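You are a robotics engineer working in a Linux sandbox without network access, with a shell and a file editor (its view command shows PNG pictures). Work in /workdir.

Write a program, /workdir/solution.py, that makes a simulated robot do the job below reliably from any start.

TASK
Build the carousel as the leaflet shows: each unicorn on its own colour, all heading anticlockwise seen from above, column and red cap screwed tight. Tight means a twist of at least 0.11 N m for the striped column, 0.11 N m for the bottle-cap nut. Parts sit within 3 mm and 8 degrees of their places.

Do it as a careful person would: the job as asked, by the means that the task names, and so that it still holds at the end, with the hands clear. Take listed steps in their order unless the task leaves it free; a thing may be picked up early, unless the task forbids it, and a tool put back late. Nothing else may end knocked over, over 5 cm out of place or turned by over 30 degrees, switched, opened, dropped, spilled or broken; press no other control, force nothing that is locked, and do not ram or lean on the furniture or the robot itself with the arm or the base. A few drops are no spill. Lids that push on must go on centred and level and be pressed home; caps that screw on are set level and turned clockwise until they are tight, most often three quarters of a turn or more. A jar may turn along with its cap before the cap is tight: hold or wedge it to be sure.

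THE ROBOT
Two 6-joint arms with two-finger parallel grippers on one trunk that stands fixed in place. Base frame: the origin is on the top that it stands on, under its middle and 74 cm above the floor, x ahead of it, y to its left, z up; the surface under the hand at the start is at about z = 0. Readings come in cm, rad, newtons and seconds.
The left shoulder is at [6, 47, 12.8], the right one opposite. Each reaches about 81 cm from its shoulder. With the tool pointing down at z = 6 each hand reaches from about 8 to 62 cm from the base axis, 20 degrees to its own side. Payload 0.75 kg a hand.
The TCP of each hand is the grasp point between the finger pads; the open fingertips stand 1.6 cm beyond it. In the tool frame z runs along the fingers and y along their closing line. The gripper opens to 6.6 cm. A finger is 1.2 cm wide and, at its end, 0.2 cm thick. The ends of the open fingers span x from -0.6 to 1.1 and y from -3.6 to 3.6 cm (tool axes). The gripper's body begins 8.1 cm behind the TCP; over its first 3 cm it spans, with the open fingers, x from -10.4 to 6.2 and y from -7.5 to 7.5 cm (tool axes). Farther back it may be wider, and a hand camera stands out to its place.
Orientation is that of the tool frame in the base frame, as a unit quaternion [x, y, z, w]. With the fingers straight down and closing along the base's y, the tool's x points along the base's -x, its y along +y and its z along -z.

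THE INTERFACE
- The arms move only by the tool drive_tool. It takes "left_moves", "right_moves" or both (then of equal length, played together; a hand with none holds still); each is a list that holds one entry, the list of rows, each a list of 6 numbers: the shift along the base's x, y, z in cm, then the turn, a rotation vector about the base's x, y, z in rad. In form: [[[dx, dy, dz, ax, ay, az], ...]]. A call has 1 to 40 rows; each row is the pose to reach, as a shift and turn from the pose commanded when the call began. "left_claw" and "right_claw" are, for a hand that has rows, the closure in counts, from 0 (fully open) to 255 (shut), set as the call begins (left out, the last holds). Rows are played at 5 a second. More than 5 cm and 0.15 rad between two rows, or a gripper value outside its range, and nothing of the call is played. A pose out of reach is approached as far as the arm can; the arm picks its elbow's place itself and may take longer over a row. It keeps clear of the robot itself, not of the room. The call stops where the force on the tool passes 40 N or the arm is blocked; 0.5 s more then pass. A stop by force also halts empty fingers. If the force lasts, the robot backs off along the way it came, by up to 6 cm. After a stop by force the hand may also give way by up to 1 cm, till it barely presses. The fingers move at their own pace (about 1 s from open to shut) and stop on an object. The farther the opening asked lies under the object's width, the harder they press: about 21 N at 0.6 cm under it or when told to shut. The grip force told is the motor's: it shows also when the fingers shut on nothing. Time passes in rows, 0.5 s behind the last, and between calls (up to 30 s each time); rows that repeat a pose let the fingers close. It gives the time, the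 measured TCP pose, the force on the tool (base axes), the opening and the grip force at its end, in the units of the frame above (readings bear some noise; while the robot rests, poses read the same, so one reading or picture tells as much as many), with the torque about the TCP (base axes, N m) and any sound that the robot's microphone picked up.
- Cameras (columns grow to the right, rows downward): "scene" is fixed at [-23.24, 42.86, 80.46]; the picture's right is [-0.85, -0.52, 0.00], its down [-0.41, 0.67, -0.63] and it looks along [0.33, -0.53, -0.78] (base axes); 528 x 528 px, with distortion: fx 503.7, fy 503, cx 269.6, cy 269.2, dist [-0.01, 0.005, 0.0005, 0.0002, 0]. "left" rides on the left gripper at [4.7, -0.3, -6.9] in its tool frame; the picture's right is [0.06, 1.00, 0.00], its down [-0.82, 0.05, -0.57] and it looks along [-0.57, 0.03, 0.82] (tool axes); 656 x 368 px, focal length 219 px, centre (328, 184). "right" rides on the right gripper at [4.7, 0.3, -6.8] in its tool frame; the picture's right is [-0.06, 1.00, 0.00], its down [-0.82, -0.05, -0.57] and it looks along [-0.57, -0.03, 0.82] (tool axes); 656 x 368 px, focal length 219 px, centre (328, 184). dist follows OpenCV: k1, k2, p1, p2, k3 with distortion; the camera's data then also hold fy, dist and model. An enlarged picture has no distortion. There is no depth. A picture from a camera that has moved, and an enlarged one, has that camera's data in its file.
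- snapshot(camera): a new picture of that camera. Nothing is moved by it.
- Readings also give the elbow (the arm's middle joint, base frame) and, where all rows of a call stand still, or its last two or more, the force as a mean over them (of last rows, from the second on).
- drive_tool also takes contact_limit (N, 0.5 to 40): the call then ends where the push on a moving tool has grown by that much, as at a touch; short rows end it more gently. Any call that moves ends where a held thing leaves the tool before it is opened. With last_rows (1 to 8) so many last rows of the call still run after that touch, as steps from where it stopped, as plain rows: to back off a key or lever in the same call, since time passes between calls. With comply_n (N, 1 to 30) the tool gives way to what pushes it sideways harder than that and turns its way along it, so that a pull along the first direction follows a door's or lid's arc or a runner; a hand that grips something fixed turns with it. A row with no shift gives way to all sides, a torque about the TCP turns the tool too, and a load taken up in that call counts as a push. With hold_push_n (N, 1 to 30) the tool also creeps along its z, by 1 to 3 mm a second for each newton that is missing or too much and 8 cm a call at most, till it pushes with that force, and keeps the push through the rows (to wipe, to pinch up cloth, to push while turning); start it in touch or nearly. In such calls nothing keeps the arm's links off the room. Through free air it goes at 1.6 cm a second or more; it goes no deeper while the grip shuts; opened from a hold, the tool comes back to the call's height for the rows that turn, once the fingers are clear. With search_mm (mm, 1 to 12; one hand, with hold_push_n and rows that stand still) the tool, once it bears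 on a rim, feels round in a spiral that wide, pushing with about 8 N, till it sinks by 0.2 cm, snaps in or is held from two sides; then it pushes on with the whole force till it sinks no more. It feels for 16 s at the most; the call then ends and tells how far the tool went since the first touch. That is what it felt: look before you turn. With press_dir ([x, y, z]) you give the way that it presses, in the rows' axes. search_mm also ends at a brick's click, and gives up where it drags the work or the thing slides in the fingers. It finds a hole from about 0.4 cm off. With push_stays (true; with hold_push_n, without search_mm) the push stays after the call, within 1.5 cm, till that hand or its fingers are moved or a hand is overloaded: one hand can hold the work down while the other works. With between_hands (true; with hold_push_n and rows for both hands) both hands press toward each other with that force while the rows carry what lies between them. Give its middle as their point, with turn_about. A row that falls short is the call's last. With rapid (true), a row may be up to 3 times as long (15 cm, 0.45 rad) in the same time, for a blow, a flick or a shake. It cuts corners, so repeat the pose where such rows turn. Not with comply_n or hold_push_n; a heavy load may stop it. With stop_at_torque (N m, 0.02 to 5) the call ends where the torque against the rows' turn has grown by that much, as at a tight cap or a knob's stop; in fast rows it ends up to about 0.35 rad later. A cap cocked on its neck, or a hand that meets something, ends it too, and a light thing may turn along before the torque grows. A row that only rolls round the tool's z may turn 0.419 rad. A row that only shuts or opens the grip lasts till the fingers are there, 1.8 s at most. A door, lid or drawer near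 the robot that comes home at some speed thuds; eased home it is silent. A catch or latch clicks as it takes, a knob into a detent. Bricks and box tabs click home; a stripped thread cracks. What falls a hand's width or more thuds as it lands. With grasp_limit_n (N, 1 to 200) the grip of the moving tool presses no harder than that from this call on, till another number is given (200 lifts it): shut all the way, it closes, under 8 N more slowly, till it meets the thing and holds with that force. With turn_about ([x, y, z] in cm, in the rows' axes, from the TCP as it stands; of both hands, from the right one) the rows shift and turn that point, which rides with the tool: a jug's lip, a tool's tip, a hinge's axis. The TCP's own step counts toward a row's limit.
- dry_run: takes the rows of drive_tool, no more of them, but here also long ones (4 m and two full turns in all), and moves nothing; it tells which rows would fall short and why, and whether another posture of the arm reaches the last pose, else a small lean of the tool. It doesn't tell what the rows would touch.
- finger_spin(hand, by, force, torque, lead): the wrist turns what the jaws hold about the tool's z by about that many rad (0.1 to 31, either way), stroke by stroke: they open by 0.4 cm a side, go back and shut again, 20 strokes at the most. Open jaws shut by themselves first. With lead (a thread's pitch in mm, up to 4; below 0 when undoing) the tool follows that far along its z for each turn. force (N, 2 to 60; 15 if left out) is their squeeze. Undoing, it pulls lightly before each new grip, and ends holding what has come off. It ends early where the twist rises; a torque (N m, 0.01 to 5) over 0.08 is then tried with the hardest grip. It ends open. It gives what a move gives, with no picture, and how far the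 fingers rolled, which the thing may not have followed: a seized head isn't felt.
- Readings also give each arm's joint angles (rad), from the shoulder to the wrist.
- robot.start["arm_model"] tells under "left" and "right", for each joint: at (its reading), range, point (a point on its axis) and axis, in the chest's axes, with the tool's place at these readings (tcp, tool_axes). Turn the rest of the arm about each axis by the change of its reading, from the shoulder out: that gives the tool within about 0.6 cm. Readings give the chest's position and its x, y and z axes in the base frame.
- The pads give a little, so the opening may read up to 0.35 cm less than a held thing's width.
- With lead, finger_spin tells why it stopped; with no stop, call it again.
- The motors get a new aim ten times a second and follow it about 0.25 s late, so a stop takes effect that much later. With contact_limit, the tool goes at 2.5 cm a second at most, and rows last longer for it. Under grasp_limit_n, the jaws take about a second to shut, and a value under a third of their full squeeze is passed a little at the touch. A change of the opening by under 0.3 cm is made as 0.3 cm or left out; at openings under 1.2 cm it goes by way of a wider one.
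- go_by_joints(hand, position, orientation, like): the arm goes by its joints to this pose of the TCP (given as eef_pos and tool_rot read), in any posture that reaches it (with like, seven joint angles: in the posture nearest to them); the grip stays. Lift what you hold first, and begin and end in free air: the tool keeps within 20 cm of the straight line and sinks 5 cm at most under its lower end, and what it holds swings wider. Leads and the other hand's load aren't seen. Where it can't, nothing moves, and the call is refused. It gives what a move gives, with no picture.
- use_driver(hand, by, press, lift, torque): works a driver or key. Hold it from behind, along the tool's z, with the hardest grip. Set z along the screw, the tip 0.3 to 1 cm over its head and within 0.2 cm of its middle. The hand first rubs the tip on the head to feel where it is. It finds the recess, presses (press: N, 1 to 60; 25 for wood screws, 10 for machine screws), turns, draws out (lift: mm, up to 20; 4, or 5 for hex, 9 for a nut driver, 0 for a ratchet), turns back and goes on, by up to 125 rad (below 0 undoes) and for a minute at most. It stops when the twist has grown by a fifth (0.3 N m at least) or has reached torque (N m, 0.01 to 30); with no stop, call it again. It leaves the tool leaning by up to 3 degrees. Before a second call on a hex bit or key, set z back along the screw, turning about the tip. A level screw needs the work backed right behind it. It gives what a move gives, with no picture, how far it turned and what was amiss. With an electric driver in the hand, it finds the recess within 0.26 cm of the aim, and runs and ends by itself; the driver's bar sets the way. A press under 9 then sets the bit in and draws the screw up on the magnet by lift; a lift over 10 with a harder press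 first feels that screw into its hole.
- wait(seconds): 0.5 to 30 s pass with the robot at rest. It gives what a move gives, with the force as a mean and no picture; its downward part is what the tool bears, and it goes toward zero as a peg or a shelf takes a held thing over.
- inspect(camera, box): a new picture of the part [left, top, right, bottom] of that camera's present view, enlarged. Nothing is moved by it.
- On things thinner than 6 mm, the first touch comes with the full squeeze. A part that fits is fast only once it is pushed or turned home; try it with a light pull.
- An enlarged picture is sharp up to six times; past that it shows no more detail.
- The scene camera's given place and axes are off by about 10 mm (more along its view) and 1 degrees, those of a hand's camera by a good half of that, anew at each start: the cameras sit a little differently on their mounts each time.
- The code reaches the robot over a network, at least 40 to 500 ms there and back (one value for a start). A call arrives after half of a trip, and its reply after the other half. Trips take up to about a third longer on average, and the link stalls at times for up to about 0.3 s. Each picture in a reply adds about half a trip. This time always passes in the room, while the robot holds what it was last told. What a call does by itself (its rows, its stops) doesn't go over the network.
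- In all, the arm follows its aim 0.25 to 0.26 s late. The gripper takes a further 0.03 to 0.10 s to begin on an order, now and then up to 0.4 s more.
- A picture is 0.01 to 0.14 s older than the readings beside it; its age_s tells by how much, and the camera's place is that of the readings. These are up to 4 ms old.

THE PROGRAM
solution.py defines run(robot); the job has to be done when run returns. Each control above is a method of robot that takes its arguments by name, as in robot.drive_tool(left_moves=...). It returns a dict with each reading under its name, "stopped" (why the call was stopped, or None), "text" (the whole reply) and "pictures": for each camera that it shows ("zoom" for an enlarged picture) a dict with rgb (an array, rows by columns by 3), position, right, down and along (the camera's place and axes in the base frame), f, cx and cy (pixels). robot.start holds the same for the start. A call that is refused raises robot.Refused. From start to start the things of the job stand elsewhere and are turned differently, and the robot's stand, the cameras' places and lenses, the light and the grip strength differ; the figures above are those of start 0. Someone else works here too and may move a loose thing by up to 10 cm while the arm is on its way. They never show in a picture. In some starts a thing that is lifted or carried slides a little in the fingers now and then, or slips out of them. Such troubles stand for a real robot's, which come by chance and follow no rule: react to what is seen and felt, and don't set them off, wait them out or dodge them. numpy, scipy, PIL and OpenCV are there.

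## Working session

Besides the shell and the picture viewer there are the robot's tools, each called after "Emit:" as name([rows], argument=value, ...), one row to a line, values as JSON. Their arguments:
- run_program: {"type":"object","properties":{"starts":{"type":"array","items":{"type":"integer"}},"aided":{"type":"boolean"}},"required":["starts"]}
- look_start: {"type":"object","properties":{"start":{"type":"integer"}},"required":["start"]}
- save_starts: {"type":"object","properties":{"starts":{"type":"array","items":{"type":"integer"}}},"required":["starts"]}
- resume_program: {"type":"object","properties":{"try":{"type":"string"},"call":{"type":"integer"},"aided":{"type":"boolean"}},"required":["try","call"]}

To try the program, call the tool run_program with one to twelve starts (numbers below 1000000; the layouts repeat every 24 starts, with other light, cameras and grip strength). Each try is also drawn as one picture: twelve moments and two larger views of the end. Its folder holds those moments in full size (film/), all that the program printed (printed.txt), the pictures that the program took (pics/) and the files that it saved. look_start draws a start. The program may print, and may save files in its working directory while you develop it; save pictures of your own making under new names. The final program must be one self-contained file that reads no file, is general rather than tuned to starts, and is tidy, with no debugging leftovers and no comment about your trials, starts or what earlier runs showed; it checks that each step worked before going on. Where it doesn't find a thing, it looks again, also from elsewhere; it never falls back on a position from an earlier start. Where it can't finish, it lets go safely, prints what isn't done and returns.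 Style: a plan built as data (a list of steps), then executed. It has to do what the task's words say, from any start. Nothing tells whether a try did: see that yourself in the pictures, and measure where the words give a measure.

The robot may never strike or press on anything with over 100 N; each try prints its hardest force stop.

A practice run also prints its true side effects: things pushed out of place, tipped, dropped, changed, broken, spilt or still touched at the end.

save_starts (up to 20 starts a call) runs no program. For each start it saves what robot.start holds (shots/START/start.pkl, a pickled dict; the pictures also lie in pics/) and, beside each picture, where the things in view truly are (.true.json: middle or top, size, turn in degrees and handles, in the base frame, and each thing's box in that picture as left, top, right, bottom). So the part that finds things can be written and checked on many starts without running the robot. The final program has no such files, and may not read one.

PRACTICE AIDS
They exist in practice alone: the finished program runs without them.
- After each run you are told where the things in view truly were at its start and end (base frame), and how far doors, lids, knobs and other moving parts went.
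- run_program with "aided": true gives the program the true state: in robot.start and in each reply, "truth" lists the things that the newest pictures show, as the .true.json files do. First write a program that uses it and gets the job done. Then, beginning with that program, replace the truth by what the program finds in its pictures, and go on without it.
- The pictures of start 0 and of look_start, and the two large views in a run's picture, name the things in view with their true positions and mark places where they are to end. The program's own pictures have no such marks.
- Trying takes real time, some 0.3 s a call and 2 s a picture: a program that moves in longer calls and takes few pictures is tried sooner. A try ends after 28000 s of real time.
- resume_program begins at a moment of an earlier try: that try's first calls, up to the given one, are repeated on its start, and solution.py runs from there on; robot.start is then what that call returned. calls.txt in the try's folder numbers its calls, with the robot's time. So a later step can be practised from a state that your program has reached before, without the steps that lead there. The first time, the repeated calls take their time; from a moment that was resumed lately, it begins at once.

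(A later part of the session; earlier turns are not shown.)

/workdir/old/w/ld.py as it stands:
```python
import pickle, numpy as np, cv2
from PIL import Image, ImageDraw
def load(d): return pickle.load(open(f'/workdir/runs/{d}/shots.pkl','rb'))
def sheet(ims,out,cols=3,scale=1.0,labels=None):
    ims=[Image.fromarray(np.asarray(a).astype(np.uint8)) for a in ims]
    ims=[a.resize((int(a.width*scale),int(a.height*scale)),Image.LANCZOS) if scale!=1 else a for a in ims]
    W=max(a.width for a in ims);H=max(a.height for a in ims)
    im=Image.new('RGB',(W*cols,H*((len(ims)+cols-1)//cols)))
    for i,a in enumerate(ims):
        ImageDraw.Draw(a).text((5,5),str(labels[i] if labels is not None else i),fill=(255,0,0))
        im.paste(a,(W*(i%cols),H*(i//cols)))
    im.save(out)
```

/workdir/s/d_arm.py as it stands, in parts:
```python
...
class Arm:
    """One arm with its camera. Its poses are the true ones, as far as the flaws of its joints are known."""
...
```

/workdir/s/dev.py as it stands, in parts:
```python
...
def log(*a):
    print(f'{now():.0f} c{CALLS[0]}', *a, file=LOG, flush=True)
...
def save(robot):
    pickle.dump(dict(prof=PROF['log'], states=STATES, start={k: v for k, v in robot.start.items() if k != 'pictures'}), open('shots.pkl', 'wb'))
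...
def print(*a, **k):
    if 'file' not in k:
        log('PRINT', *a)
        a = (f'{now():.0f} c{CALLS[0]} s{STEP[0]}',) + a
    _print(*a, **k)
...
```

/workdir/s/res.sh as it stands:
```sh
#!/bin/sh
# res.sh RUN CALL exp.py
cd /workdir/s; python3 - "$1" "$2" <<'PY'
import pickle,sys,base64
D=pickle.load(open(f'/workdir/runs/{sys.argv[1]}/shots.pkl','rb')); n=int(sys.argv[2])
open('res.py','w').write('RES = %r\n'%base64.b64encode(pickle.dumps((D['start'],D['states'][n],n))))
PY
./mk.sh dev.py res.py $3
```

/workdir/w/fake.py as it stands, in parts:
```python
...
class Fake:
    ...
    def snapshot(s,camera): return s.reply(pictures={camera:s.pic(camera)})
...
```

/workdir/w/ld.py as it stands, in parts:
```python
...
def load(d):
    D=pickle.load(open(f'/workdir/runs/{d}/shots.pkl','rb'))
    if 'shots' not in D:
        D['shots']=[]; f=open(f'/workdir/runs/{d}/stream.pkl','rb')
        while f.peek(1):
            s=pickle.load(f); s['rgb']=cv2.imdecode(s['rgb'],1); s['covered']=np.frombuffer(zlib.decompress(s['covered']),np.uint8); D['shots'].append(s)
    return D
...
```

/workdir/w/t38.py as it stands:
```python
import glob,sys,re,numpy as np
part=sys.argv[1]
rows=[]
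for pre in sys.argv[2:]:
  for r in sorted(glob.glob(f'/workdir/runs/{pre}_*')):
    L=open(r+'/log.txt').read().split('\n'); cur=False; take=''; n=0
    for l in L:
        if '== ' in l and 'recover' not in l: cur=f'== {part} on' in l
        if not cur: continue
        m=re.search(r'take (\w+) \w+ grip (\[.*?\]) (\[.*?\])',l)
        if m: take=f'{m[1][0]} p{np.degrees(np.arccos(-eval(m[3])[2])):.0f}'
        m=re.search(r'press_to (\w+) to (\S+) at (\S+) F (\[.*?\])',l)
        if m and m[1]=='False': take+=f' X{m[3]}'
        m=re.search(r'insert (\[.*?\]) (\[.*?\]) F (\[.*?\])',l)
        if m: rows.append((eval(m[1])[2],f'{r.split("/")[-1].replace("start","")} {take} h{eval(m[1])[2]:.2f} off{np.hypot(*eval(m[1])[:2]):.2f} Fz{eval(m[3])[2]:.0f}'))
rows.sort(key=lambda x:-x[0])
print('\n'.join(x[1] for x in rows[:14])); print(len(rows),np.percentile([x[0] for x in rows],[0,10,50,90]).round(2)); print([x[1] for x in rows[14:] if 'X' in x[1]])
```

```bash
cd /workdir; ls runs/085_start155; python w/t38.py cap 085; grep -h "gets_home False\|press_to False" runs/085_*/log.txt | cut -c1-120; cat > w/meas.py <<'E'
import re,sys,numpy as np
# deck x,y,yaw ; unicorns colour x,y,yaw
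rows='''155 18.6 -3.2 172 p 19.4 2.6 172 y 13.4 -.6 -116 g 14.6 -7.4 -44 b 21.4 -8.3 28 v 23.9 -2.2 100
156 20.1 .4 14 p 21.3 -4.8 14 y 25.8 0 86 b 15.5 4.1 -130 v 15.3 -2.6 -57
157 17.5 -1 -50 p 13.2 -4.5 -50 y 19.5 -5.9 22 g 23 -.6 94
158 19.7 -4.9 50 p 24.1 -8.7 50 y 24.6 -1.9 122 g 18.3 .7 -166 b 14.1 -4.5 -95 v 17.6 -9.9 -22
159 16.1 4.2 108 p 21.3 6.1 108 g 10.5 5.9 -108 b 13 -.6 -36 v 19.2 -.2 36
160 16.3 -2.2 20 p 18.2 -7.8 20 y 21.8 -2.1 92 g 17.6 2.9 164 b 11.5 .9 -124 v 11.8 -5.7 -52
161 19.7 -2.6 8 p 20.3 -8 8 y 25.3 -3.7 80 g 22.4 2.5 152 b 15.7 1.4 -136 v 14.8 -5 -64
162 18 -.4 -36 y 21.1 -4.7 36 g 23.2 1.4 108 b 17.9 5.3 -180 v 12.3 1.4 -108
163 16.7 -2.9 -124 p 11.9 .4 -124 y 12.1 -6.4 -52 g 18.6 -8.2 20 b 22.1 -2.8 92 v 18.3 2.3 164
167 16.7 .3 90 p 22.4 .2 89 y 18.2 5.6 162 g 12.2 3.5 -126 b 12.2 -3.1 -54 v 18.4 -5.1 19
170 19.3 -.1 -61 p 14.5 -2.5 -61 y 20.2 -5.3 11 g 25 -.8 83 b 21.6 5.1 154 v 15.2 3.9 -133
172 20 -1.7 -68 p 15 -3.6 -68 y 20.3 -7 4 g 25.1 -3 76 b 23 3.2 147'''
if len(sys.argv)>1: rows=open(sys.argv[1]).read().strip()
for l in rows.split('\n'):
    t=l.split(); x,y,a=map(float,t[1:4]); out=[]
    for k in range(4,len(t),4):
        i='pygbv'.index(t[k]); b=np.radians(a-90+72*i); u=np.array([np.cos(b),np.sin(b)]); v=np.array([-u[1],u[0]])
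        d=np.array([float(t[k+1])-x,float(t[k+2])-y])
        out.append(f"{t[k]} r{d@u-5.605:+.2f} t{d@v:+.2f} |{np.hypot(d@u-5.605,d@v):.2f}| {(float(t[k+3])-a-72*i+180)%360-180:+.0f}")
    print(t[0],'  '.join(out))
E
python w/meas.py; grep -h "leaning\|nudge" runs/085_*/log.txt | cut -c1-170
```

```text
calls.txt
film
film.png
log.txt
pics
printed.txt
shots.pkl
solution.py
stream.pkl
085_159 l p0 h0.39 off0.10 Fz6
085_160 l p0 h0.39 off0.08 Fz-4
085_172 l p0 h0.39 off0.08 Fz7
085_155 l p14 h0.38 off0.11 Fz3
085_156 l p0 h0.38 off0.07 Fz12
085_158 l p14 h0.38 off0.02 Fz14
085_161 l p0 h0.38 off0.03 Fz-4
085_163 l p0 h0.38 off0.11 Fz11
085_167 r p0 h0.37 off0.02 Fz7
085_157 l p0 h0.36 off0.03 Fz6
085_162 l p30 h0.36 off0.10 Fz0
085_170 l p30 h0.34 off0.05 Fz7
12 [0.34 0.36 0.38 0.39]
[]
879 c390 press_to False to -0.10 at 0.33 F [0.6, -2.0, -1.6] M [0.32, 0.01, 0.03] open 2.55
637 c313 press_to False to -0.29 at 1.02 F [1.1, -5.7, 8.3] M [-0.01, -0.14, 0.03] open 0.19
299 c121 press_to False to -0.10 at 0.42 F [-0.5, -3.1, -1.5] M [-0.02, 0.1, 0.0] open 2.69
155 p r+0.25 t+0.01 |0.25| +0  y r+0.21 t-0.06 |0.22| +0  g r+0.19 t+0.04 |0.20| +0  b r+0.21 t+0.08 |0.23| +0  v r-0.21 t+0.06 |0.22| +0
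156 p r-0.27 t-0.09 |0.28| +0  y r+0.11 t-0.00 |0.11| +0  b r+0.30 t+0.12 |0.32| +0  v r+0.06 t+0.00 |0.06| +1
157 p r-0.06 t-0.08 |0.10| +0  y r-0.31 t+0.02 |0.31| +0  g r-0.09 t+0.02 |0.09| +0
158 p r+0.21 t-0.08 |0.22| +0  y r+0.14 t-0.05 |0.15| +0  g r+0.17 t+0.00 |0.17| +0  b r+0.01 t-0.01 |0.01| -1  v r-0.18 t-0.07 |0.20| +0
159 p r-0.07 t+0.20 |0.21| +0  g r+0.25 t+0.11 |0.27| +0  b r+0.10 t+0.31 |0.33| +0  v r-0.22 t-0.08 |0.24| +0
160 p r+0.31 t-0.13 |0.33| +0  y r-0.10 t-0.09 |0.14| +0  g r-0.34 t+0.16 |0.38| +0  b r+0.11 t+0.11 |0.16| +0  v r+0.10 t-0.01 |0.10| +0
161 p r-0.17 t-0.16 |0.23| +0  y r+0.10 t-0.11 |0.15| +0  g r+0.17 t+0.01 |0.17| +0  b r+0.05 t+0.10 |0.11| +0  v r-0.15 t+0.01 |0.15| +0
162 y r-0.30 t-0.02 |0.30| +0  g r-0.10 t+0.11 |0.15| +0  b r+0.09 t+0.10 |0.14| +0  v r+0.37 t+0.05 |0.38| +0
163 p r+0.22 t-0.05 |0.23| +0  y r+0.17 t-0.07 |0.19| +0  g r+0.03 t-0.03 |0.04| +0  b r-0.20 t-0.09 |0.22| +0  v r-0.17 t-0.10 |0.20| +0
167 p r+0.09 t-0.10 |0.14| -1  y r-0.10 t+0.21 |0.23| +0  g r-0.08 t+0.06 |0.10| +0  b r+0.03 t+0.11 |0.11| +0  v r+0.06 t-0.05 |0.08| +1
170 p r-0.24 t-0.23 |0.33| +0  y r-0.33 t-0.11 |0.35| +0  g r+0.14 t-0.00 |0.14| +0  b r+0.08 t+0.11 |0.14| -1  v r+0.12 t-0.13 |0.18| +0
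172 p r-0.26 t-0.11 |0.28| +0  y r-0.30 t-0.07 |0.31| +0  g r-0.34 t-0.03 |0.34| +0  b r+0.14 t+0.05 |0.15| -1
820 c363 leaning right pi [4.6, -0.3] ye [4.6, 0.2] gr [4.7, 0.1] bl [-0.3, -0.0] pu [-4.6, -0.1] -> []  
794 c380 leaning right pi [0.0, 4.8] ye [4.6, -0.4] gr [0.7, -0.3] bl [0.1, -0.1] pu [-0.0, -0.2] -> ['pink']  
810 c386 nudge right pink unicorn 0
815 c390 leaning right pi [-4.8, -0.1] ye [4.6, -0.4] gr [0.4, -0.3] bl [-0.1, -0.1] pu [0.0, -0.1] -> []  
938 c388 leaning right pi [-4.7, 0.1] ye [-0.0, 4.9] gr [0.1, -0.3] bl [0.7, 0.6] pu [-4.4, -0.4] -> ['yellow']  
956 c394 nudge right yellow unicorn 0
962 c398 leaning right pi [-4.7, -0.0] ye [-4.7, 0.0] gr [0.0, -0.2] bl [0.4, -0.0] pu [-4.5, -0.4] -> []  
810 c392 leaning right pi [4.7, 0.0] ye [4.8, -0.0] gr [4.4, -0.0] bl [-0.0, 0.9] pu [-4.7, -0.1] -> []  
804 c360 leaning right pi [0.1, 0.2] ye [-3.9, -0.1] gr [4.7, 0.1] bl [0.1, 0.4] pu [-4.8, 0.0] -> []  
768 c370 leaning right pi [-0.8, -0.0] ye [-0.0, -0.3] gr [1.2, -0.2] bl [0.1, -0.1] pu [0.1, -0.0] -> []  
800 c378 leaning right pi [-0.5, -0.1] ye [-4.7, -0.4] gr [4.1, -0.7] bl [-0.1, 0.6] pu [-4.6, -0.1] -> []  
915 c381 leaning right pi [-4.7, -0.1] ye [-4.8, 0.1] gr [-0.0, -0.4] bl [0.3, -0.2] pu [4.7, 0.0] -> []  
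880 c388 leaning right pi [4.6, -0.1] ye [4.7, 0.2] gr [0.1, 4.6] bl [-0.0, -0.4] pu [-3.9, -0.0] -> ['green']  
899 c395 nudge right green unicorn 0
905 c399 leaning right pi [4.6, -0.1] ye [4.7, 0.2] gr [-4.7, -0.1] bl [-0.1, -0.4] pu [-3.9, -0.1] -> []  
868 c383 leaning left pi [0.2, -0.1] ye [-0.2, 4.8] gr [4.7, -0.0] bl [4.7, -0.2] pu [0.8, -0.5] -> ['yellow']  
884 c389 nudge left yellow unicorn 0
890 c393 leaning left pi [0.1, -0.1] ye [-0.1, 4.8] gr [4.8, -0.1] bl [4.8, -0.2] pu [0.1, -0.5] -> ['yellow']  
907 c399 nudge left yellow unicorn 0.15
913 c403 leaning left pi [0.1, -0.1] ye [-0.1, -0.1] gr [4.8, -0.0] bl [4.7, -0.3] pu [0.3, -0.4] -> []  
838 c366 leaning right pi [-4.6, -0.1] ye [-0.1, 4.8] gr [4.7, -0.2] bl [0.4, -0.2] pu [-0.7, -0.0] -> ['yellow']  
854 c372 nudge right yellow unicorn 0
860 c376 leaning right pi [-4.6, -0.1] ye [-4.8, -0.1] gr [4.7, -0.0] bl [0.5, -0.1] pu [0.8, -0.1] -> []  
860 c382 leaning left pi [-4.6, -0.1] ye [-3.4, 0.1] gr [0.1, 4.5] bl [0.1, -0.1] pu [4.7, 0.1] -> ['green']  
884 c390 nudge right green unicorn 0
890 c394 leaning right pi [-4.6, -0.1] ye [-4.9, 0.0] gr [-4.6, -0.2] bl [0.7, 0.1] pu [4.4, 0.2] -> []  
```

```bash
cd /workdir/s; cat a_geo.py b_vis.py; grep -n "\.arm\b" [a-g]_*.py; python -m pyflakes --version; ls ../shots | head -3; python - <<'E'
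import json,glob
f=sorted(glob.glob('/workdir/shots/*/pics/*scene.true.json'))[0]
print(json.dumps(json.load(open(f)))[:900])
E
```

```text
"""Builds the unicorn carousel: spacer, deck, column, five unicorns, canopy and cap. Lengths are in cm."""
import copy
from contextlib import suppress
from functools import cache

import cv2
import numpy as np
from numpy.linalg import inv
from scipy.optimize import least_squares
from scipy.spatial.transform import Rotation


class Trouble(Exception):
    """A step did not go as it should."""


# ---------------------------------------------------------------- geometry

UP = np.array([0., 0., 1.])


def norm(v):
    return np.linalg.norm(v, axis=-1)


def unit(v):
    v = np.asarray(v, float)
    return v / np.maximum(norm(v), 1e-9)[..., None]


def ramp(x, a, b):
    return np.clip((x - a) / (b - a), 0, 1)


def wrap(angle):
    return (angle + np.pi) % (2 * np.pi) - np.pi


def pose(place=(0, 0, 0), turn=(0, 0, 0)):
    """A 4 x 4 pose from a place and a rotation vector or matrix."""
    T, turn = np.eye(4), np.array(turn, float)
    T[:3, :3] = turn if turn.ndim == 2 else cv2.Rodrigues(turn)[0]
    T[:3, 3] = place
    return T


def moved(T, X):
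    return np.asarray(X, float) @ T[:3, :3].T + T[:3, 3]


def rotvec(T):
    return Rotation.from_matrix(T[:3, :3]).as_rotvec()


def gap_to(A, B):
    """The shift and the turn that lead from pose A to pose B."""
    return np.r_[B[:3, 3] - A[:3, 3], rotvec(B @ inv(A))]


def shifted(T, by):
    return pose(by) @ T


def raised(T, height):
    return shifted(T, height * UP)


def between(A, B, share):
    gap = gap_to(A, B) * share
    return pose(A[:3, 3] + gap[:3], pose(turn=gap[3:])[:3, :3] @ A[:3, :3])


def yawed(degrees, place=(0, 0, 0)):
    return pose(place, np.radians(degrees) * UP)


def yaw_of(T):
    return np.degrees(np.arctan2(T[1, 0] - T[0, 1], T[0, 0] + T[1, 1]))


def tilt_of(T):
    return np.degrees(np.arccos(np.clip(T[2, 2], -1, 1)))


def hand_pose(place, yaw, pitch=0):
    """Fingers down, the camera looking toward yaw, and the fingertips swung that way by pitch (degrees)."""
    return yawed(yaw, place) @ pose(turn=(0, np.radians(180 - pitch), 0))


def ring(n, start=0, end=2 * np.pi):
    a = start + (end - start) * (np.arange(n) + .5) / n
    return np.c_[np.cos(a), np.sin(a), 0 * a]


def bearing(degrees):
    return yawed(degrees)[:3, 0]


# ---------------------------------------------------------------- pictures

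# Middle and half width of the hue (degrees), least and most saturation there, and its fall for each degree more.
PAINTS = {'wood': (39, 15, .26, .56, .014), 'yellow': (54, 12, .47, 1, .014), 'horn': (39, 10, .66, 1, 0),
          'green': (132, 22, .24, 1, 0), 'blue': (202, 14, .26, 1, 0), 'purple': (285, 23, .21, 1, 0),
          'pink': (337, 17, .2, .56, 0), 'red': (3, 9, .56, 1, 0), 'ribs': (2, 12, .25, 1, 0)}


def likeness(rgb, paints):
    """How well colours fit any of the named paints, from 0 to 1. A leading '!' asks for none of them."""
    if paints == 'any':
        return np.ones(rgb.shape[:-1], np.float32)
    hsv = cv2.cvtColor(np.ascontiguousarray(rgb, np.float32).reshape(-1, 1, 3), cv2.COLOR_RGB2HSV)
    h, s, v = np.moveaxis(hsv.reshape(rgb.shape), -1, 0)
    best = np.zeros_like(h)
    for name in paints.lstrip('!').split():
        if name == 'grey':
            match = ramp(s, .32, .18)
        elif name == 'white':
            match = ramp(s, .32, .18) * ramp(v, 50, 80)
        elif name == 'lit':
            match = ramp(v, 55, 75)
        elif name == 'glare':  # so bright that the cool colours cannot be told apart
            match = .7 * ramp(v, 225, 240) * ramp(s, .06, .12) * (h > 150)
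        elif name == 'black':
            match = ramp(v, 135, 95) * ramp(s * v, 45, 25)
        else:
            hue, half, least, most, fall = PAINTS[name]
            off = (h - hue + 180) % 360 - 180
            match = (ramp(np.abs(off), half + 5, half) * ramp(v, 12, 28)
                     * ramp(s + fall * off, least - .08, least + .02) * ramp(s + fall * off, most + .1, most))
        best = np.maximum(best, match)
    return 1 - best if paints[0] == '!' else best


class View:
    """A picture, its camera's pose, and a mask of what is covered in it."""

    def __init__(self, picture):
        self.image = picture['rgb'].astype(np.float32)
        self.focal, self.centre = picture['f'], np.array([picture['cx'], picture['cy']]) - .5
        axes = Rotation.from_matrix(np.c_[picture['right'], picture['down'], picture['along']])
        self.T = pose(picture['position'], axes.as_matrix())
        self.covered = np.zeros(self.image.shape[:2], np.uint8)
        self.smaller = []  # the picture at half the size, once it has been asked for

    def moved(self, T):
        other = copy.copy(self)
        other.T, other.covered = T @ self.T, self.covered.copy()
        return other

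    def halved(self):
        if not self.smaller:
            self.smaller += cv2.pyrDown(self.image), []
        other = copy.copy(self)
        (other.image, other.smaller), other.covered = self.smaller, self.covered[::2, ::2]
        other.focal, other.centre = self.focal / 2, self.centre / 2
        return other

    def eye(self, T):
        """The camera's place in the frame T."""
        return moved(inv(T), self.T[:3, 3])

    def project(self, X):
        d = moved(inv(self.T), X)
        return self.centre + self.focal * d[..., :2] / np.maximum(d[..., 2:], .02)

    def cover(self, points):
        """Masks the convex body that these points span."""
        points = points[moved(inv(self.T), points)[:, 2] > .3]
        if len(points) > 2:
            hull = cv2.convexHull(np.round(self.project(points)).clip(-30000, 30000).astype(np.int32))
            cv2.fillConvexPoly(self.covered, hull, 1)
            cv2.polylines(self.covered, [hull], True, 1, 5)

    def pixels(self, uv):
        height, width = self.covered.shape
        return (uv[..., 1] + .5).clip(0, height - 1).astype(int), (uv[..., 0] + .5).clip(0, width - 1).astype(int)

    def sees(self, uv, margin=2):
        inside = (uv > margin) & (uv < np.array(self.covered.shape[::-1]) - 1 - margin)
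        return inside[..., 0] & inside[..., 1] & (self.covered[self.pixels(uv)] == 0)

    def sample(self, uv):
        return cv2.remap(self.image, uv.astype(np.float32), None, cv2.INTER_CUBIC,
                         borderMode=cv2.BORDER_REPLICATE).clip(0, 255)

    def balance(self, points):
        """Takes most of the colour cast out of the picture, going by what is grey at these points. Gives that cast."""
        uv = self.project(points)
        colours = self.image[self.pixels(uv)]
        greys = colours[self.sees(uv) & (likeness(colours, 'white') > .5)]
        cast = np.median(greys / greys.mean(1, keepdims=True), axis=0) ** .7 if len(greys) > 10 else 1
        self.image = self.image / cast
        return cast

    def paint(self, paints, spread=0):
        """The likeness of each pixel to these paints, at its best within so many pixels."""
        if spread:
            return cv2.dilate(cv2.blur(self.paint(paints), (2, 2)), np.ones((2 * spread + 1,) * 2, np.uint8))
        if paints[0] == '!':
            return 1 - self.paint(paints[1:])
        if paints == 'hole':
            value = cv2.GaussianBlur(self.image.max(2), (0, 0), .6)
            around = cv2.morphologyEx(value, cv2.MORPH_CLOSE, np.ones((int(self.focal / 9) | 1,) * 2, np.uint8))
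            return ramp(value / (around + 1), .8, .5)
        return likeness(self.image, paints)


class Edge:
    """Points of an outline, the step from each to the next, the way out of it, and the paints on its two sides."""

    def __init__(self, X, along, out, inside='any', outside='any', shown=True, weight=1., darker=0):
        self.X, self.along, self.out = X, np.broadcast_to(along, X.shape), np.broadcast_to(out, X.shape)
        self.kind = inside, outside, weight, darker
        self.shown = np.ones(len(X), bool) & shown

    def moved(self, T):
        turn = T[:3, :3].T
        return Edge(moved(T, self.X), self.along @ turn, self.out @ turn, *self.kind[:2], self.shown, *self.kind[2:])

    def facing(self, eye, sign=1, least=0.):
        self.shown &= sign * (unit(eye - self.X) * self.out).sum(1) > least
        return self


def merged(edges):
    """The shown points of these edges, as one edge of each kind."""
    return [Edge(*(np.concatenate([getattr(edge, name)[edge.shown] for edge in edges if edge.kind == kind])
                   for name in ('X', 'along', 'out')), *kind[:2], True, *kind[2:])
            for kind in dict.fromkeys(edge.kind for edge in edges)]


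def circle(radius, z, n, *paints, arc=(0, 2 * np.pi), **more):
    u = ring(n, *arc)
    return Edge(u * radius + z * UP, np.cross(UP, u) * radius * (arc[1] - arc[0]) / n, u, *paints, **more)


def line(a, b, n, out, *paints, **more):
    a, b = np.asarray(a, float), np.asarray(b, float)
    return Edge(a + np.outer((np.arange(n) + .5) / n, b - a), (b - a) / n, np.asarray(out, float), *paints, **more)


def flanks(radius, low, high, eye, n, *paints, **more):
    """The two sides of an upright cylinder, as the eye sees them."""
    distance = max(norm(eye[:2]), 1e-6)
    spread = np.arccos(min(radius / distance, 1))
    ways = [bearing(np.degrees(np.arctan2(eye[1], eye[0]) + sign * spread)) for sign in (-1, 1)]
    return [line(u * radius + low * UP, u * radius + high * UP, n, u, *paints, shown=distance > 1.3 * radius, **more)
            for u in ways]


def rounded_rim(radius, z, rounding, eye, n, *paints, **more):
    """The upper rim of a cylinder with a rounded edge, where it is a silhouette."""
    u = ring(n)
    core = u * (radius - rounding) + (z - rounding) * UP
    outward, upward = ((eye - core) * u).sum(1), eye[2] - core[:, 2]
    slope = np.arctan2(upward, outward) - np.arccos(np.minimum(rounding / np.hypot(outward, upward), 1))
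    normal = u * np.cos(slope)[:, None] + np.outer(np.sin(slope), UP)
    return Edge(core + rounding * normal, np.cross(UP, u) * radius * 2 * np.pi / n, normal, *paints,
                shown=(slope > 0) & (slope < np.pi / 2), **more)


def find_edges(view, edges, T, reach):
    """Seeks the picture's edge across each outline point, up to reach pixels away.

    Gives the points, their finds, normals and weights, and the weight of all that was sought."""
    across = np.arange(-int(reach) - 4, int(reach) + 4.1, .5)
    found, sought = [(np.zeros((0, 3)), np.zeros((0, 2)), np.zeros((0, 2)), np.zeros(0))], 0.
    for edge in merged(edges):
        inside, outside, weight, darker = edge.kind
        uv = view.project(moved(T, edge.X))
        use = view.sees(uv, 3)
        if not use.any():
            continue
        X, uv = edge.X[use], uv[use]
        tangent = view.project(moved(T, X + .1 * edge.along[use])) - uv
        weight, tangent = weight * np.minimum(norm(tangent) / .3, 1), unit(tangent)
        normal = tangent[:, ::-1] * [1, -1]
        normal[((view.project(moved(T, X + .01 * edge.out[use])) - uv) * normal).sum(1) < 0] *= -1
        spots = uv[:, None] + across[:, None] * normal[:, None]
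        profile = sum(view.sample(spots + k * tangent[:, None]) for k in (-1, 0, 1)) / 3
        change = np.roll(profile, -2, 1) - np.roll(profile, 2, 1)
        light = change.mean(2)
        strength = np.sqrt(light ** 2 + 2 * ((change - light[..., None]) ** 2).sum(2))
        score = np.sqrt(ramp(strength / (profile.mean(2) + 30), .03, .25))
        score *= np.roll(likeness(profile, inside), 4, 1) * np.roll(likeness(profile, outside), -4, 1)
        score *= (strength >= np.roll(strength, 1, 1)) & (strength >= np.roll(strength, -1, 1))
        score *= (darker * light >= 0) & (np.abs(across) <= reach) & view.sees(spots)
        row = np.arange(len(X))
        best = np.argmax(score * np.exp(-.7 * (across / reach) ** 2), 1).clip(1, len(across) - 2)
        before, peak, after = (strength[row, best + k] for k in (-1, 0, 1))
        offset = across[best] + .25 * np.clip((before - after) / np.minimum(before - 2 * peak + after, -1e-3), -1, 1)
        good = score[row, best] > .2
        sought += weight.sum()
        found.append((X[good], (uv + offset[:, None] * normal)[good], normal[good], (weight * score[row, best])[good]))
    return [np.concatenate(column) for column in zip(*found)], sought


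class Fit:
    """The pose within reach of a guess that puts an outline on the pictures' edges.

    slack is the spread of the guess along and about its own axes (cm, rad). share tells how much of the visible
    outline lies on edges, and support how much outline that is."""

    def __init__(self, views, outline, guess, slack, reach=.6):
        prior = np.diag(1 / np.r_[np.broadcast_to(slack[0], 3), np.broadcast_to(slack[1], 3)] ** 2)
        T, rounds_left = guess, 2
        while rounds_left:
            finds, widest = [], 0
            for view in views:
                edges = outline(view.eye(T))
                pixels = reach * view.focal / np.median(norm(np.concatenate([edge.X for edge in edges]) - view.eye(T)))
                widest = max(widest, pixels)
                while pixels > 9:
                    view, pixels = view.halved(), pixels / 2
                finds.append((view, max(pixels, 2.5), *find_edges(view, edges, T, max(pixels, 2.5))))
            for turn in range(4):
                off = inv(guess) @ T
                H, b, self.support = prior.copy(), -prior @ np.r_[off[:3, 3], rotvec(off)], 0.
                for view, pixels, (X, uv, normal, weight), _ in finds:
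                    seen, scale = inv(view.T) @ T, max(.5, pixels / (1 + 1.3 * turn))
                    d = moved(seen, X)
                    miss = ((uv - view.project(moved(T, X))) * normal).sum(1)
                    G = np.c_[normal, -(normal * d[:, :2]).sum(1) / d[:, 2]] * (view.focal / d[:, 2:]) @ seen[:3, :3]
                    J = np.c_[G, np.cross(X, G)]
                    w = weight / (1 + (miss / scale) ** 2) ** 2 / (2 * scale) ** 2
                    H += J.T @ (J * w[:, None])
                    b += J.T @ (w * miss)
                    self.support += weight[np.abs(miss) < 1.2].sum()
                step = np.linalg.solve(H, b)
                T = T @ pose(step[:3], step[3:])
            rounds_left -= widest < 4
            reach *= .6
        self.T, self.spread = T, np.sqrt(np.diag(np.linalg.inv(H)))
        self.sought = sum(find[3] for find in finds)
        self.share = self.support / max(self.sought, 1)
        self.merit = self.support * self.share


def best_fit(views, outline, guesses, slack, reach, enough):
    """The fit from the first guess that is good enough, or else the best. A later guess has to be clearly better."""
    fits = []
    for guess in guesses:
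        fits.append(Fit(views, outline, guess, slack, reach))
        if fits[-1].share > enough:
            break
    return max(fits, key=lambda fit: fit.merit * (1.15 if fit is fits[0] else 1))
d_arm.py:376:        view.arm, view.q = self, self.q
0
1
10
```

```bash
cd /workdir; cat > /tmp/r085.txt <<'E'
155 18.6 -3.1 172 p 19.4 2.6 172 y 13.4 -.6 -116 g 14.6 -7.4 -44 b 21.4 -8.3 28 v 23.9 -2.2 100
156 20.0 .3 14 p 21.3 -4.8 14 y 25.8 0 86 b 15.5 4.1 -130 v 15.3 -2.6 -57
157 17.5 -.9 -50 p 13.2 -4.5 -50 y 19.5 -5.9 22 g 23 -.6 94
158 19.7 -5 50 p 24.1 -8.7 50 y 24.6 -1.9 122 g 18.3 .7 -166 b 14.1 -4.5 -95 v 17.6 -9.9 -22
159 16.1 4.1 108 p 21.3 6.1 108 g 10.5 5.9 -108 b 13 -.6 -36 v 19.2 -.2 36
160 16.2 -2.3 20 p 18.2 -7.8 20 y 21.8 -2.1 92 g 17.6 2.9 164 b 11.5 .9 -124 v 11.8 -5.7 -52
161 19.6 -2.6 8 p 20.3 -8 8 y 25.3 -3.7 80 g 22.4 2.5 152 b 15.7 1.4 -136 v 14.8 -5 -64
162 17.9 -.4 -36 y 21.1 -4.7 36 g 23.2 1.4 108 b 17.9 5.3 -180 v 12.3 1.4 -108
163 16.7 -2.9 -124 p 11.9 .4 -124 y 12.1 -6.4 -52 g 18.6 -8.2 20 b 22.1 -2.8 92 v 18.3 2.3 164
167 16.8 .2 90 p 22.4 .2 89 y 18.2 5.6 162 g 12.2 3.5 -126 b 12.2 -3.1 -54 v 18.4 -5.1 19
170 19.2 0 -61 p 14.5 -2.5 -61 y 20.2 -5.3 11 g 25 -.8 83 b 21.6 5.1 154 v 15.2 3.9 -133
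172 20 -1.6 -68 p 15 -3.6 -68 y 20.3 -7 4 g 25.1 -3 76 b 23 3.2 147
E
python w/meas.py /tmp/r085.txt; python - <<'E'
import json,glob
f=sorted(glob.glob('/workdir/shots/*/pics/*scene.true.json'))[0]
d=json.load(open(f)); print(d.keys()); print([ (t['name'],set(t)-{'name','centre','size','yaw','tilt','foot_top_z','box'}) for t in d['things']])
E
```

```text
155 p r+0.15 t+0.00 |0.15| +0  y r+0.16 t+0.03 |0.17| +0  g r+0.27 t+0.11 |0.29| +0  b r+0.30 t+0.03 |0.30| +0  v r-0.23 t-0.03 |0.23| +0
156 p r-0.34 t+0.03 |0.34| +0  y r+0.20 t+0.11 |0.23| +0  b r+0.28 t-0.02 |0.29| +0  v r-0.08 t-0.03 |0.09| +1
157 p r+0.00 t-0.01 |0.01| +0  y r-0.22 t-0.02 |0.22| +0  g r-0.10 t-0.08 |0.13| +0
158 p r+0.14 t-0.01 |0.14| +0  y r+0.19 t+0.03 |0.20| +0  g r+0.26 t-0.02 |0.27| +0  b r+0.02 t-0.11 |0.11| -1  v r-0.28 t-0.11 |0.30| +0
159 p r-0.04 t+0.30 |0.30| +0  g r+0.28 t+0.02 |0.28| +0  b r+0.02 t+0.25 |0.26| +0  v r-0.30 t-0.02 |0.30| +0
160 p r+0.25 t-0.00 |0.25| +0  y r-0.00 t+0.00 |0.00| +0  g r-0.22 t+0.09 |0.24| +0  b r+0.08 t-0.02 |0.08| +0  v r-0.04 t-0.03 |0.05| +0
161 p r-0.16 t-0.06 |0.17| +0  y r+0.20 t-0.09 |0.22| +0  g r+0.21 t-0.08 |0.23| +0  b r-0.02 t+0.03 |0.03| +0  v r-0.24 t+0.05 |0.24| +0
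162 y r-0.25 t+0.06 |0.25| +0  g r-0.01 t+0.07 |0.07| +0  b r+0.09 t+0.00 |0.09| +0  v r+0.28 t+0.02 |0.28| +0
163 p r+0.22 t-0.05 |0.23| +0  y r+0.17 t-0.07 |0.19| +0  g r+0.03 t-0.03 |0.04| +0  b r-0.20 t-0.09 |0.22| +0  v r-0.17 t-0.10 |0.20| +0
167 p r-0.01 t+0.00 |0.01| -1  y r-0.04 t+0.34 |0.34| +0  g r+0.06 t+0.03 |0.07| +0  b r+0.06 t-0.03 |0.07| +0  v r-0.07 t-0.12 |0.14| +1
170 p r-0.28 t-0.09 |0.30| +0  y r-0.21 t-0.03 |0.21| +0  g r+0.25 t-0.09 |0.26| +0  b r+0.03 t-0.02 |0.04| -1  v r-0.02 t-0.12 |0.13| +0
172 p r-0.22 t-0.02 |0.22| +0  y r-0.20 t-0.08 |0.21| +0  g r-0.32 t-0.12 |0.34| +0  b r+0.06 t-0.00 |0.06| -1
dict_keys(['time_s', 'things'])
[('carousel base', set()), ('wooden spacer', set()), ('carousel deck', set()), ('pink carousel unicorn', set()), ('yellow carousel unicorn', set()), ('green carousel unicorn', set()), ('blue carousel unicorn', set()), ('purple carousel unicorn', set()), ('striped canopy', set()), ('striped column', set()), ('bottle-cap nut', set()), ('carousel leaflet', set()), ('canopy board', set()), ('rider board', set())]
```

View /workdir/runs/085_start160/film.png

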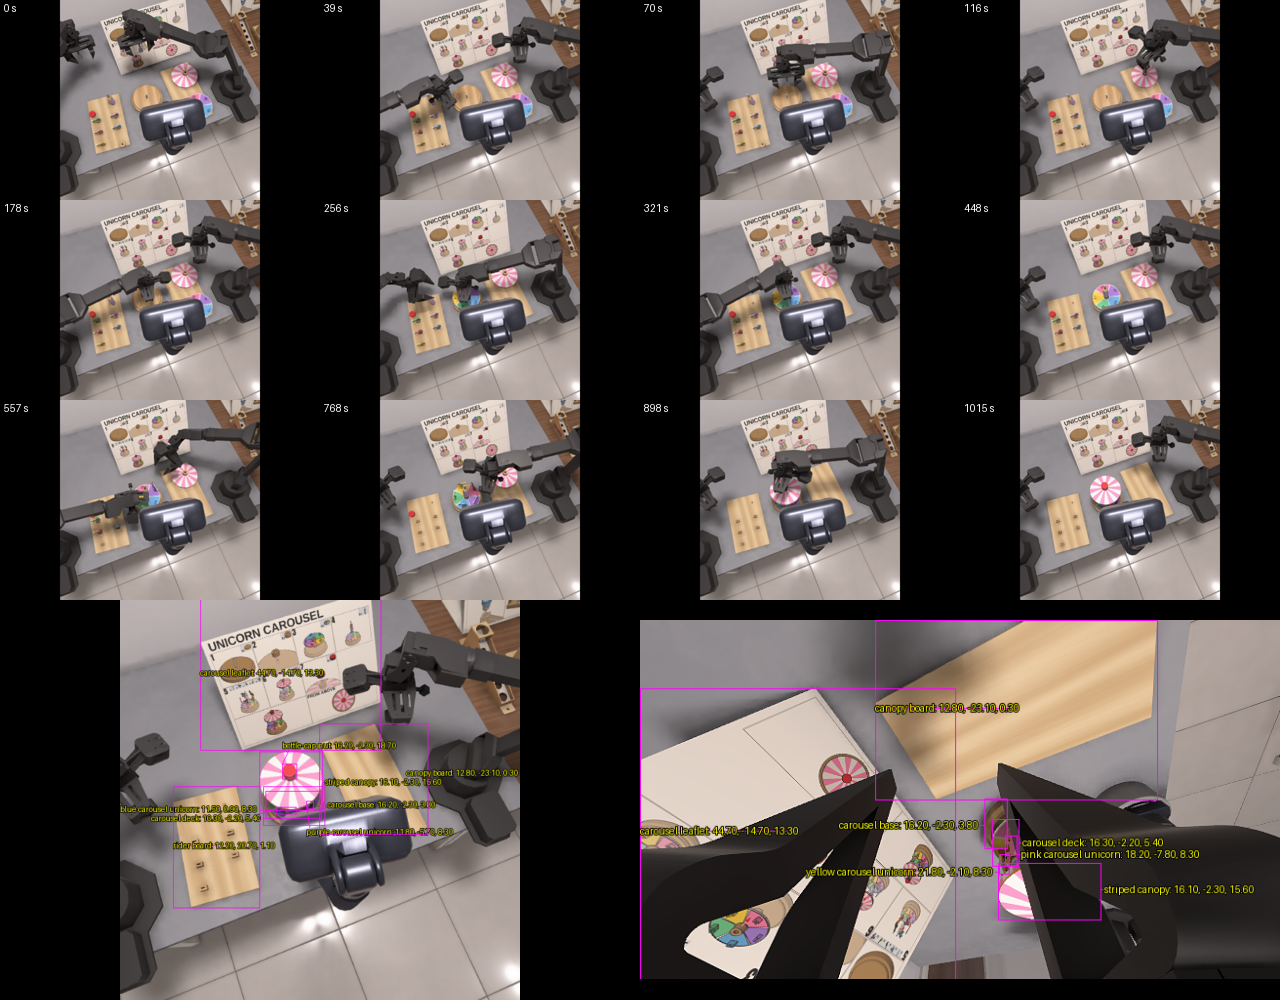

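```bash
cd /workdir/w; cat ld.py | head -30; cat > t40.py <<'E'
import glob,pickle,numpy as np,os
rows=[]
for r in sorted(glob.glob('/workdir/runs/*')):
    f=r+'/stream.pkl'
    if not os.path.exists(f): continue
    seen=set()
    with open(f,'rb') as fh:
        n=0
        while 1:
            try: s=pickle.load(fh)
            except Exception: break
            n+=1
            L=s.get('truth')
            if not L:
                if n>2: break
                continue
            by={x['name']:x for x in L}
            d=by.get('carousel deck'); c=by.get('striped column') or by.get('carousel base')
            if not d or not c or abs(d['centre'][2]-5.4)>.15 or s['held'] or np.hypot(*(np.array(c['centre'][:2])-d['centre'][:2]))>.3: continue
            for i,col in enumerate(['pink','yellow','green','blue','purple']):
                x=by.get(col+' carousel unicorn')
                if not x or abs(x['centre'][2]-8.3)>.15: continue
                b=np.radians(d['yaw']-90+72*i); u=np.array([np.cos(b),np.sin(b)]); v=np.array([-u[1],u[0]])
                e=np.array(x['centre'][:2])-c['centre'][:2]
                key=(col,tuple(x['centre']),d['yaw'])
                if key in seen: continue
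                seen.add(key); rows.append((e@u-5.605,e@v,x['tilt'],x['size'][0],x['size'][1],x['size'][2]))
R=np.array(rows); print(len(R)); np.save('/tmp/R.npy',R)
for name,m in (('upright',R[:,2]<=1),('forward',(R[:,2]>=4)&(R[:,1]>abs(R[:,0]))),('back',(R[:,2]>=4)&(-R[:,1]>abs(R[:,0]))),('out',(R[:,2]>=4)&(R[:,0]>abs(R[:,1]))),('in',(R[:,2]>=4)&(-R[:,0]>abs(R[:,1])))):
    print(name,m.sum(),R[m].mean(0).round(3),R[m].std(0).round(3))
E
python t40.py 2>&1 | grep -v Warn
```

```text
import pickle, numpy as np, cv2
from PIL import Image, ImageDraw
import zlib
def load(d):
    D=pickle.load(open(f'/workdir/runs/{d}/shots.pkl','rb'))
    if 'shots' not in D:
        D['shots']=[]; f=open(f'/workdir/runs/{d}/stream.pkl','rb')
        while f.peek(1):
            s=pickle.load(f); s['rgb']=cv2.imdecode(s['rgb'],1); s['covered']=np.frombuffer(zlib.decompress(s['covered']),np.uint8); D['shots'].append(s)
    return D
def sheet(ims,out,cols=3,scale=1.0,labels=None):
    ims=[Image.fromarray(np.asarray(a).astype(np.uint8)) for a in ims]
    ims=[a.resize((int(a.width*scale),int(a.height*scale)),Image.LANCZOS) if scale!=1 else a for a in ims]
    W=max(a.width for a in ims);H=max(a.height for a in ims)
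    im=Image.new('RGB',(W*cols,H*((len(ims)+cols-1)//cols)))
    for i,a in enumerate(ims):
        ImageDraw.Draw(a).text((5,5),str(labels[i] if labels is not None else i),fill=(255,0,0))
        im.paste(a,(W*(i%cols),H*(i//cols)))
    im.save(out)
  print(name,m.sum(),R[m].mean(0).round(3),R[m].std(0).round(3))
  ret = um.true_divide(
  ret = _var(a, axis=axis, dtype=dtype, out=out, ddof=ddof,
  arrmean = um.true_divide(arrmean, div, out=arrmean,
  ret = um.true_divide(
41
upright 16 [-0.033  0.013  0.188  4.8    0.4    7.1  ] [0.057 0.07  0.39  0.    0.    0.   ]
forward 6 [-0.038  0.275  5.     4.8    0.4    7.1  ] [0.071 0.034 0.    0.    0.    0.   ]
back 0 [nan nan nan nan nan nan] [nan nan nan nan nan nan]
out 8 [ 0.243 -0.021  5.     4.8    0.4    7.1  ] [0.075 0.052 0.    0.    0.    0.   ]
in 10 [-0.214  0.026  5.     4.8    0.4    7.1  ] [0.075 0.084 0.    0.    0.    0.   ]
```

```bash
cd /workdir; for r in 159 167 160; do echo "--- $r"; awk '/== canopy on/{f=1} f' runs/085_start$r/log.txt | grep -E '==|STOPPED|spin|wring|regrip|insert|search' | cut -c1-210; done
```

```text
--- 159
804 c360 == canopy on the column
852 c383 insert [0.03, 0.05, 0.06] [-0.1, -0.7, 90.2] F [1.3, 7.2, 1.6] M [-0.03, -0.08, -0.03] open 2.55
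861 c388 == cap on the stud
898 c411 insert [-0.08, -0.06, 0.39] [1.4, 1.4, 59.9] F [2.7, -7.6, 6.1] M [0.31, 0.2, -0.07] open 2.94
909 c416 == cap screwed tight
940 c430 spin False -2.79 push 15.00
949 c435 regrip [16.68, 3.67, 18.51] yaw -0.0 tilt [0.1, -0.0] 
960 c439 spin False -2.79 push 15.00
969 c444 regrip [16.66, 3.66, 18.4] yaw -0.0 tilt [0.1, -0.0] 
981 c448 spin False -2.79 push 15.00
989 c453 regrip [16.66, 3.64, 18.29] yaw -0.0 tilt [-0.0, 0.0] 
1003 c457 spin False -2.78 push 15.00
1011 c462 regrip [16.63, 3.67, 18.23] yaw -0.0 tilt [0.1, -0.0] 
1014 c464 STOPPED left ['carry_out', 'carry_out', 'screw', 'spin', 'command'] stopped in row 3 (left hand): the torque grew by the amount asked; the commanded pose is now the measured one F [2.4, -6.2, 4.3] M [
1015 c466 spin True 2.73 push 15.00
1021 c471 regrip [16.67, 3.66, 18.23] yaw -0.0 tilt [0.0, -0.0] 
1028 c477 wring 0.26 [(-0.0, 2.794), (0.12, 2.752), (0.07, 2.704), (0.26, 2.662), (0.34, 2.616), (0.0, 2.613)]
1041 c483 search canopy 1 [0.75, 0.82] [16.74, 3.71, 13.33] yaw -0.0 tilt [-0.2, 0.1] 
1045 c485 == hands clear
--- 167
913 c403 == canopy on the column
968 c428 insert [0.04, 0.03, 0.06] [0.1, -0.4, -104.7] F [1.4, -5.7, 1.5] M [0.26, 0.13, -0.01] open 2.41
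977 c433 == cap on the stud
1016 c458 insert [-0.01, 0.02, 0.37] [1.3, -1.3, -90.0] F [2.9, 10.7, 7.4] M [-0.29, 0.0, -0.02] open 2.87
1028 c463 == cap screwed tight
1058 c476 spin False -2.78 push 15.00
1067 c481 regrip [16.22, -0.46, 18.49] yaw 0.0 tilt [0.1, -0.0] 
1080 c485 spin False -2.79 push 15.00
1093 c492 regrip [16.22, -0.44, 18.38] yaw -0.0 tilt [-0.1, 0.0] 
1105 c496 spin False -2.78 push 15.00
1114 c501 regrip [16.26, -0.47, 18.29] yaw -0.0 tilt [0.0, -0.0] 
1128 c505 spin False -2.79 push 15.00
1137 c510 regrip [16.29, -0.45, 18.21] yaw 0.0 tilt [0.2, -0.0] 
1140 c512 STOPPED left ['carry_out', 'carry_out', 'screw', 'spin', 'command'] stopped in row 2 (left hand): the torque grew by the amount asked; the commanded pose is now the measured one F [0.6, -1.1, 1.9] M [
1142 c514 spin True 2.75 push 15.00
1148 c519 regrip [16.28, -0.39, 18.19] yaw -0.0 tilt [0.1, -0.0] 
1157 c527 wring 0.21 [(-0.01, 2.798), (0.14, 2.763), (0.14, 2.707), (0.03, 2.658), (0.09, 2.606), (0.22, 2.566), (0.21, 2.517), (-0.01, 2.515)]
1170 c533 search canopy 1 [0.81, 0.77] [16.26, -0.2, 13.22] yaw 0.0 tilt [0.0, -0.1] 
1175 c535 == hands clear
--- 160
768 c370 == canopy on the column
811 c392 insert [-0.01, -0.15, 0.02] [-0.2, 0.4, 105.2] F [-1.2, -0.7, -4.1] M [0.39, -0.1, 0.0] open 2.54
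820 c397 == cap on the stud
850 c419 insert [0.07, 0.03, 0.39] [-1.3, -1.6, 105.1] F [-1.0, 6.5, -4.0] M [-0.33, -0.13, -0.06] open 2.92
862 c424 == cap screwed tight
890 c437 spin False 2.79 push 15.00
903 c444 regrip [16.14, -2.33, 18.53] yaw -0.0 tilt [-0.0, 0.0] 
914 c448 spin False 2.78 push 15.00
925 c454 regrip [16.21, -2.36, 18.42] yaw -0.0 tilt [-0.0, 0.0] 
937 c458 spin False 2.79 push 15.00
950 c465 regrip [16.25, -2.37, 18.29] yaw -0.0 tilt [0.0, -0.0] 
963 c469 spin False 2.79 push 15.00
971 c474 regrip [16.24, -2.38, 18.24] yaw -0.0 tilt [0.1, -0.1] 
977 c476 STOPPED right ['carry_out', 'carry_out', 'screw', 'spin', 'command'] stopped in row 9 (right hand): the torque grew by the amount asked; the commanded pose is now the measured one F [1.7, 6.8, 5.1] M [
978 c478 spin True -1.64 push 15.00
984 c483 regrip [16.2, -2.38, 18.24] yaw 0.0 tilt [0.1, -0.0] 
993 c492 wring 0.21 [(0.1, -2.793), (0.1, -2.749), (0.01, -2.698), (0.1, -2.651), (0.11, -2.601), (0.1, -2.552), (0.21, -2.513), (0.23, -2.461), (0.05, -2.459)]
1006 c498 search canopy 1 [0.74, 0.66] [16.17, -2.48, 13.29] yaw -0.0 tilt [0.1, 0.0] 
1011 c500 == hands clear
```

```bash
cd /workdir/s; cat > ../w/x_tip.py <<'E'
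_call3=Arm.call
LAST={}
def _call4(self,control,**k):
    r=_call3(self,control,**k)
    if control in('drive_tool','go_by_joints'):
        t=self.robot.snapshot(camera='scene').get('truth') or []
        now_={x['name'][:2] if 'unicorn' in x['name'] else x['name'].split()[-1]:(x['tilt'],x['centre'][0],x['centre'][1],x['yaw']) for x in t if 'unicorn' in x['name'] or x['name'] in('carousel base','carousel deck')}
        ch={n:(LAST.get(n),v) for n,v in now_.items() if n not in LAST or abs(LAST[n][0]-v[0])>1 or np.hypot(LAST[n][1]-v[1],LAST[n][2]-v[2])>.15 or abs(LAST[n][3]-v[3])>1}
        if ch:
            log('TIP',[f.name for f in traceback.extract_stack()[1:-1] if f.name not in('outer','_settle2','_relax2','command','play')][-3:],' '.join(f'{n}:{a and a[0]}>{b}' for n,(a,b) in ch.items()))
            LAST.update({n:b for n,(a,b) in ch.items()})
    return r
Arm.call=_call4
E
./res.sh 085_start159 360 ../w/x_tip.py
```

```text
(no output)
```

Emit:
resume_program(try="085_start159", call=360, aided=true)

```text
start 159: the program ran to its end; ended at 1101 s after 275 calls; force stops 0; side effects: none; picture: runs/086_start159/film.png
truly, at the start (base frame, cm): carousel base middle [16.0, 4.0, 3.8], turned 81.0 degrees; wooden spacer middle [0.6, 18.6, 1.3], turned -73.0 degrees; carousel deck middle [4.3, -27.8, 1.6], turned 158.0 degrees; pink carousel unicorn middle [5.7, 30.4, 4.2], turned -90.0 degrees; yellow carousel unicorn middle [-0.3, 30.5, 4.2], turned -90.0 degrees; green carousel unicorn middle [11.7, 30.4, 4.2], turned -90.0 degrees; blue carousel unicorn middle [5.6, 21.4, 4.2], turned -90.0 degrees; purple carousel unicorn middle [11.6, 21.4, 4.2], turned -90.0 degrees; striped canopy middle [22.5, -18.6, 3.0], turned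 -84.0 degrees; striped column middle [19.7, 21.3, 6.8], turned 90.0 degrees; bottle-cap nut middle [21.0, 39.0, 0.7], turned 10.0 degrees; coin chute middle [33.0, -64.5, 4.6], turned 180.0 degrees; carousel leaflet middle [45.6, 12.3, 13.3], turned -101.0 degrees; green coin tube middle [20.8, -75.2, 3.5], turned 90.0 degrees; canopy board middle [14.1, -22.9, 0.3], turned -90.0 degrees; rider board middle [10.3, 25.9, 1.1], turned -90.0 degrees
truly, at the end (base frame, cm): carousel base middle [15.9, 4.3, 3.8], turned 81.0 degrees; carousel deck middle [15.9, 4.4, 5.4], turned 108.0 degrees; pink carousel unicorn middle [21.3, 6.0, 8.3], turned 108.0 degrees; green carousel unicorn middle [10.4, 6.2, 8.3], turned -108.0 degrees; blue carousel unicorn middle [12.5, -0.3, 8.3], turned -36.0 degrees; purple carousel unicorn middle [19.0, 0.0, 8.3], turned 36.0 degrees; striped canopy middle [15.9, 4.4, 15.6], turned -89.0 degrees; striped column middle [15.9, 4.3, 12.7], turned 90.0 degrees; bottle-cap nut middle [15.9, 4.3, 18.7], turned 157.0 degrees; canopy board middle [14.1, -22.9, 0.3], turned -90.0 degrees; rider board middle [10.3, 26.2, 1.1], turned -90.0 degrees; carousel leaflet middle [45.6, 12.3, 13.3], turned -101.0 degrees
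1100 c511 s16 wall 562 peak MB 136
```

```bash
cd /workdir; f=$(ls -d runs/*_start159 | tail -1)/log.txt; grep -E 'TIP|==|spin|wring' $f | cut -c1-260
```

```text
804 c360 == canopy on the column
807 c362 TIP ['pick', 'take', 'travel'] base:None>(0, 16.0, 4.0, 81.0) deck:None>(0, 15.9, 4.1, 108.0) pi:None>(0, 21.3, 5.7, 108.0) ye:None>(5, 16.0, 9.4, 180.0) gr:None>(5, 10.4, 5.9, -108.0) bl:None>(0, 12.7, -0.5, -36.0) pu:None>(5, 19.1, -0.3, 36.0)
864 c388 == cap on the stud
913 c415 == cap screwed tight
947 c429 spin False -2.79 push 15.00
972 c439 spin False -2.79 push 15.00
993 c448 spin False -2.79 push 15.00
1009 c455 STOPPED left ['carry_out', 'screw', 'spin', 'command', '_call4'] stopped in row 19 (left hand): the torque grew by the amount asked; the commanded pose is now the measured one F [0.3, -4.4, 4.0] M [-0.04, -0.03, -0.13] open 2.87 []
1011 c457 spin True 0.33 push 15.00
1051 c488 wring 0.07 [(0.04, 2.786), (0.09, 2.745), (0.06, 2.688), (0.07, 2.644), (0.04, 2.59), (0.11, 2.541), (0.03, 2.489), (0.04, 2.436), (0.04, 2.393), (0.06, 2.342), (0.05, 2.292), (0.07, 2.241), (0.09, 2.192), (0.07, 2.142), (0.08, 2.091), (0.06, 2.035),
1059 c490 STOPPED left ['carry_out', 'screw', 'spin', 'command', '_call4'] stopped in row 15 (left hand): the torque grew by the amount asked; the commanded pose is now the measured one F [1.5, -5.7, 4.7] M [0.04, 0.17, -0.23] open 2.9 []
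1061 c492 spin True -0.16 push 15.00
1072 c498 TIP ['regrip', 'close', 'set_opening'] base:0>(0, 15.9, 4.3, 81.0) deck:0>(0, 15.9, 4.4, 108.0) gr:5>(5, 10.4, 6.1, -108.0)
1076 c502 wring 0.21 [(-0.01, 2.794), (0.21, 2.756), (0.27, 2.714), (0.06, 2.714)]
1096 c509 TIP ['fit_seated', 'watch', 'travel'] bl:0>(2, 12.5, -0.3, -36.0) pu:5>(5, 19.0, 0.0, 36.0)
1096 c510 == hands clear
1100 c511 TIP ['clear_up', 'rest', 'travel'] pi:0>(0, 21.3, 6.0, 108.0)
```

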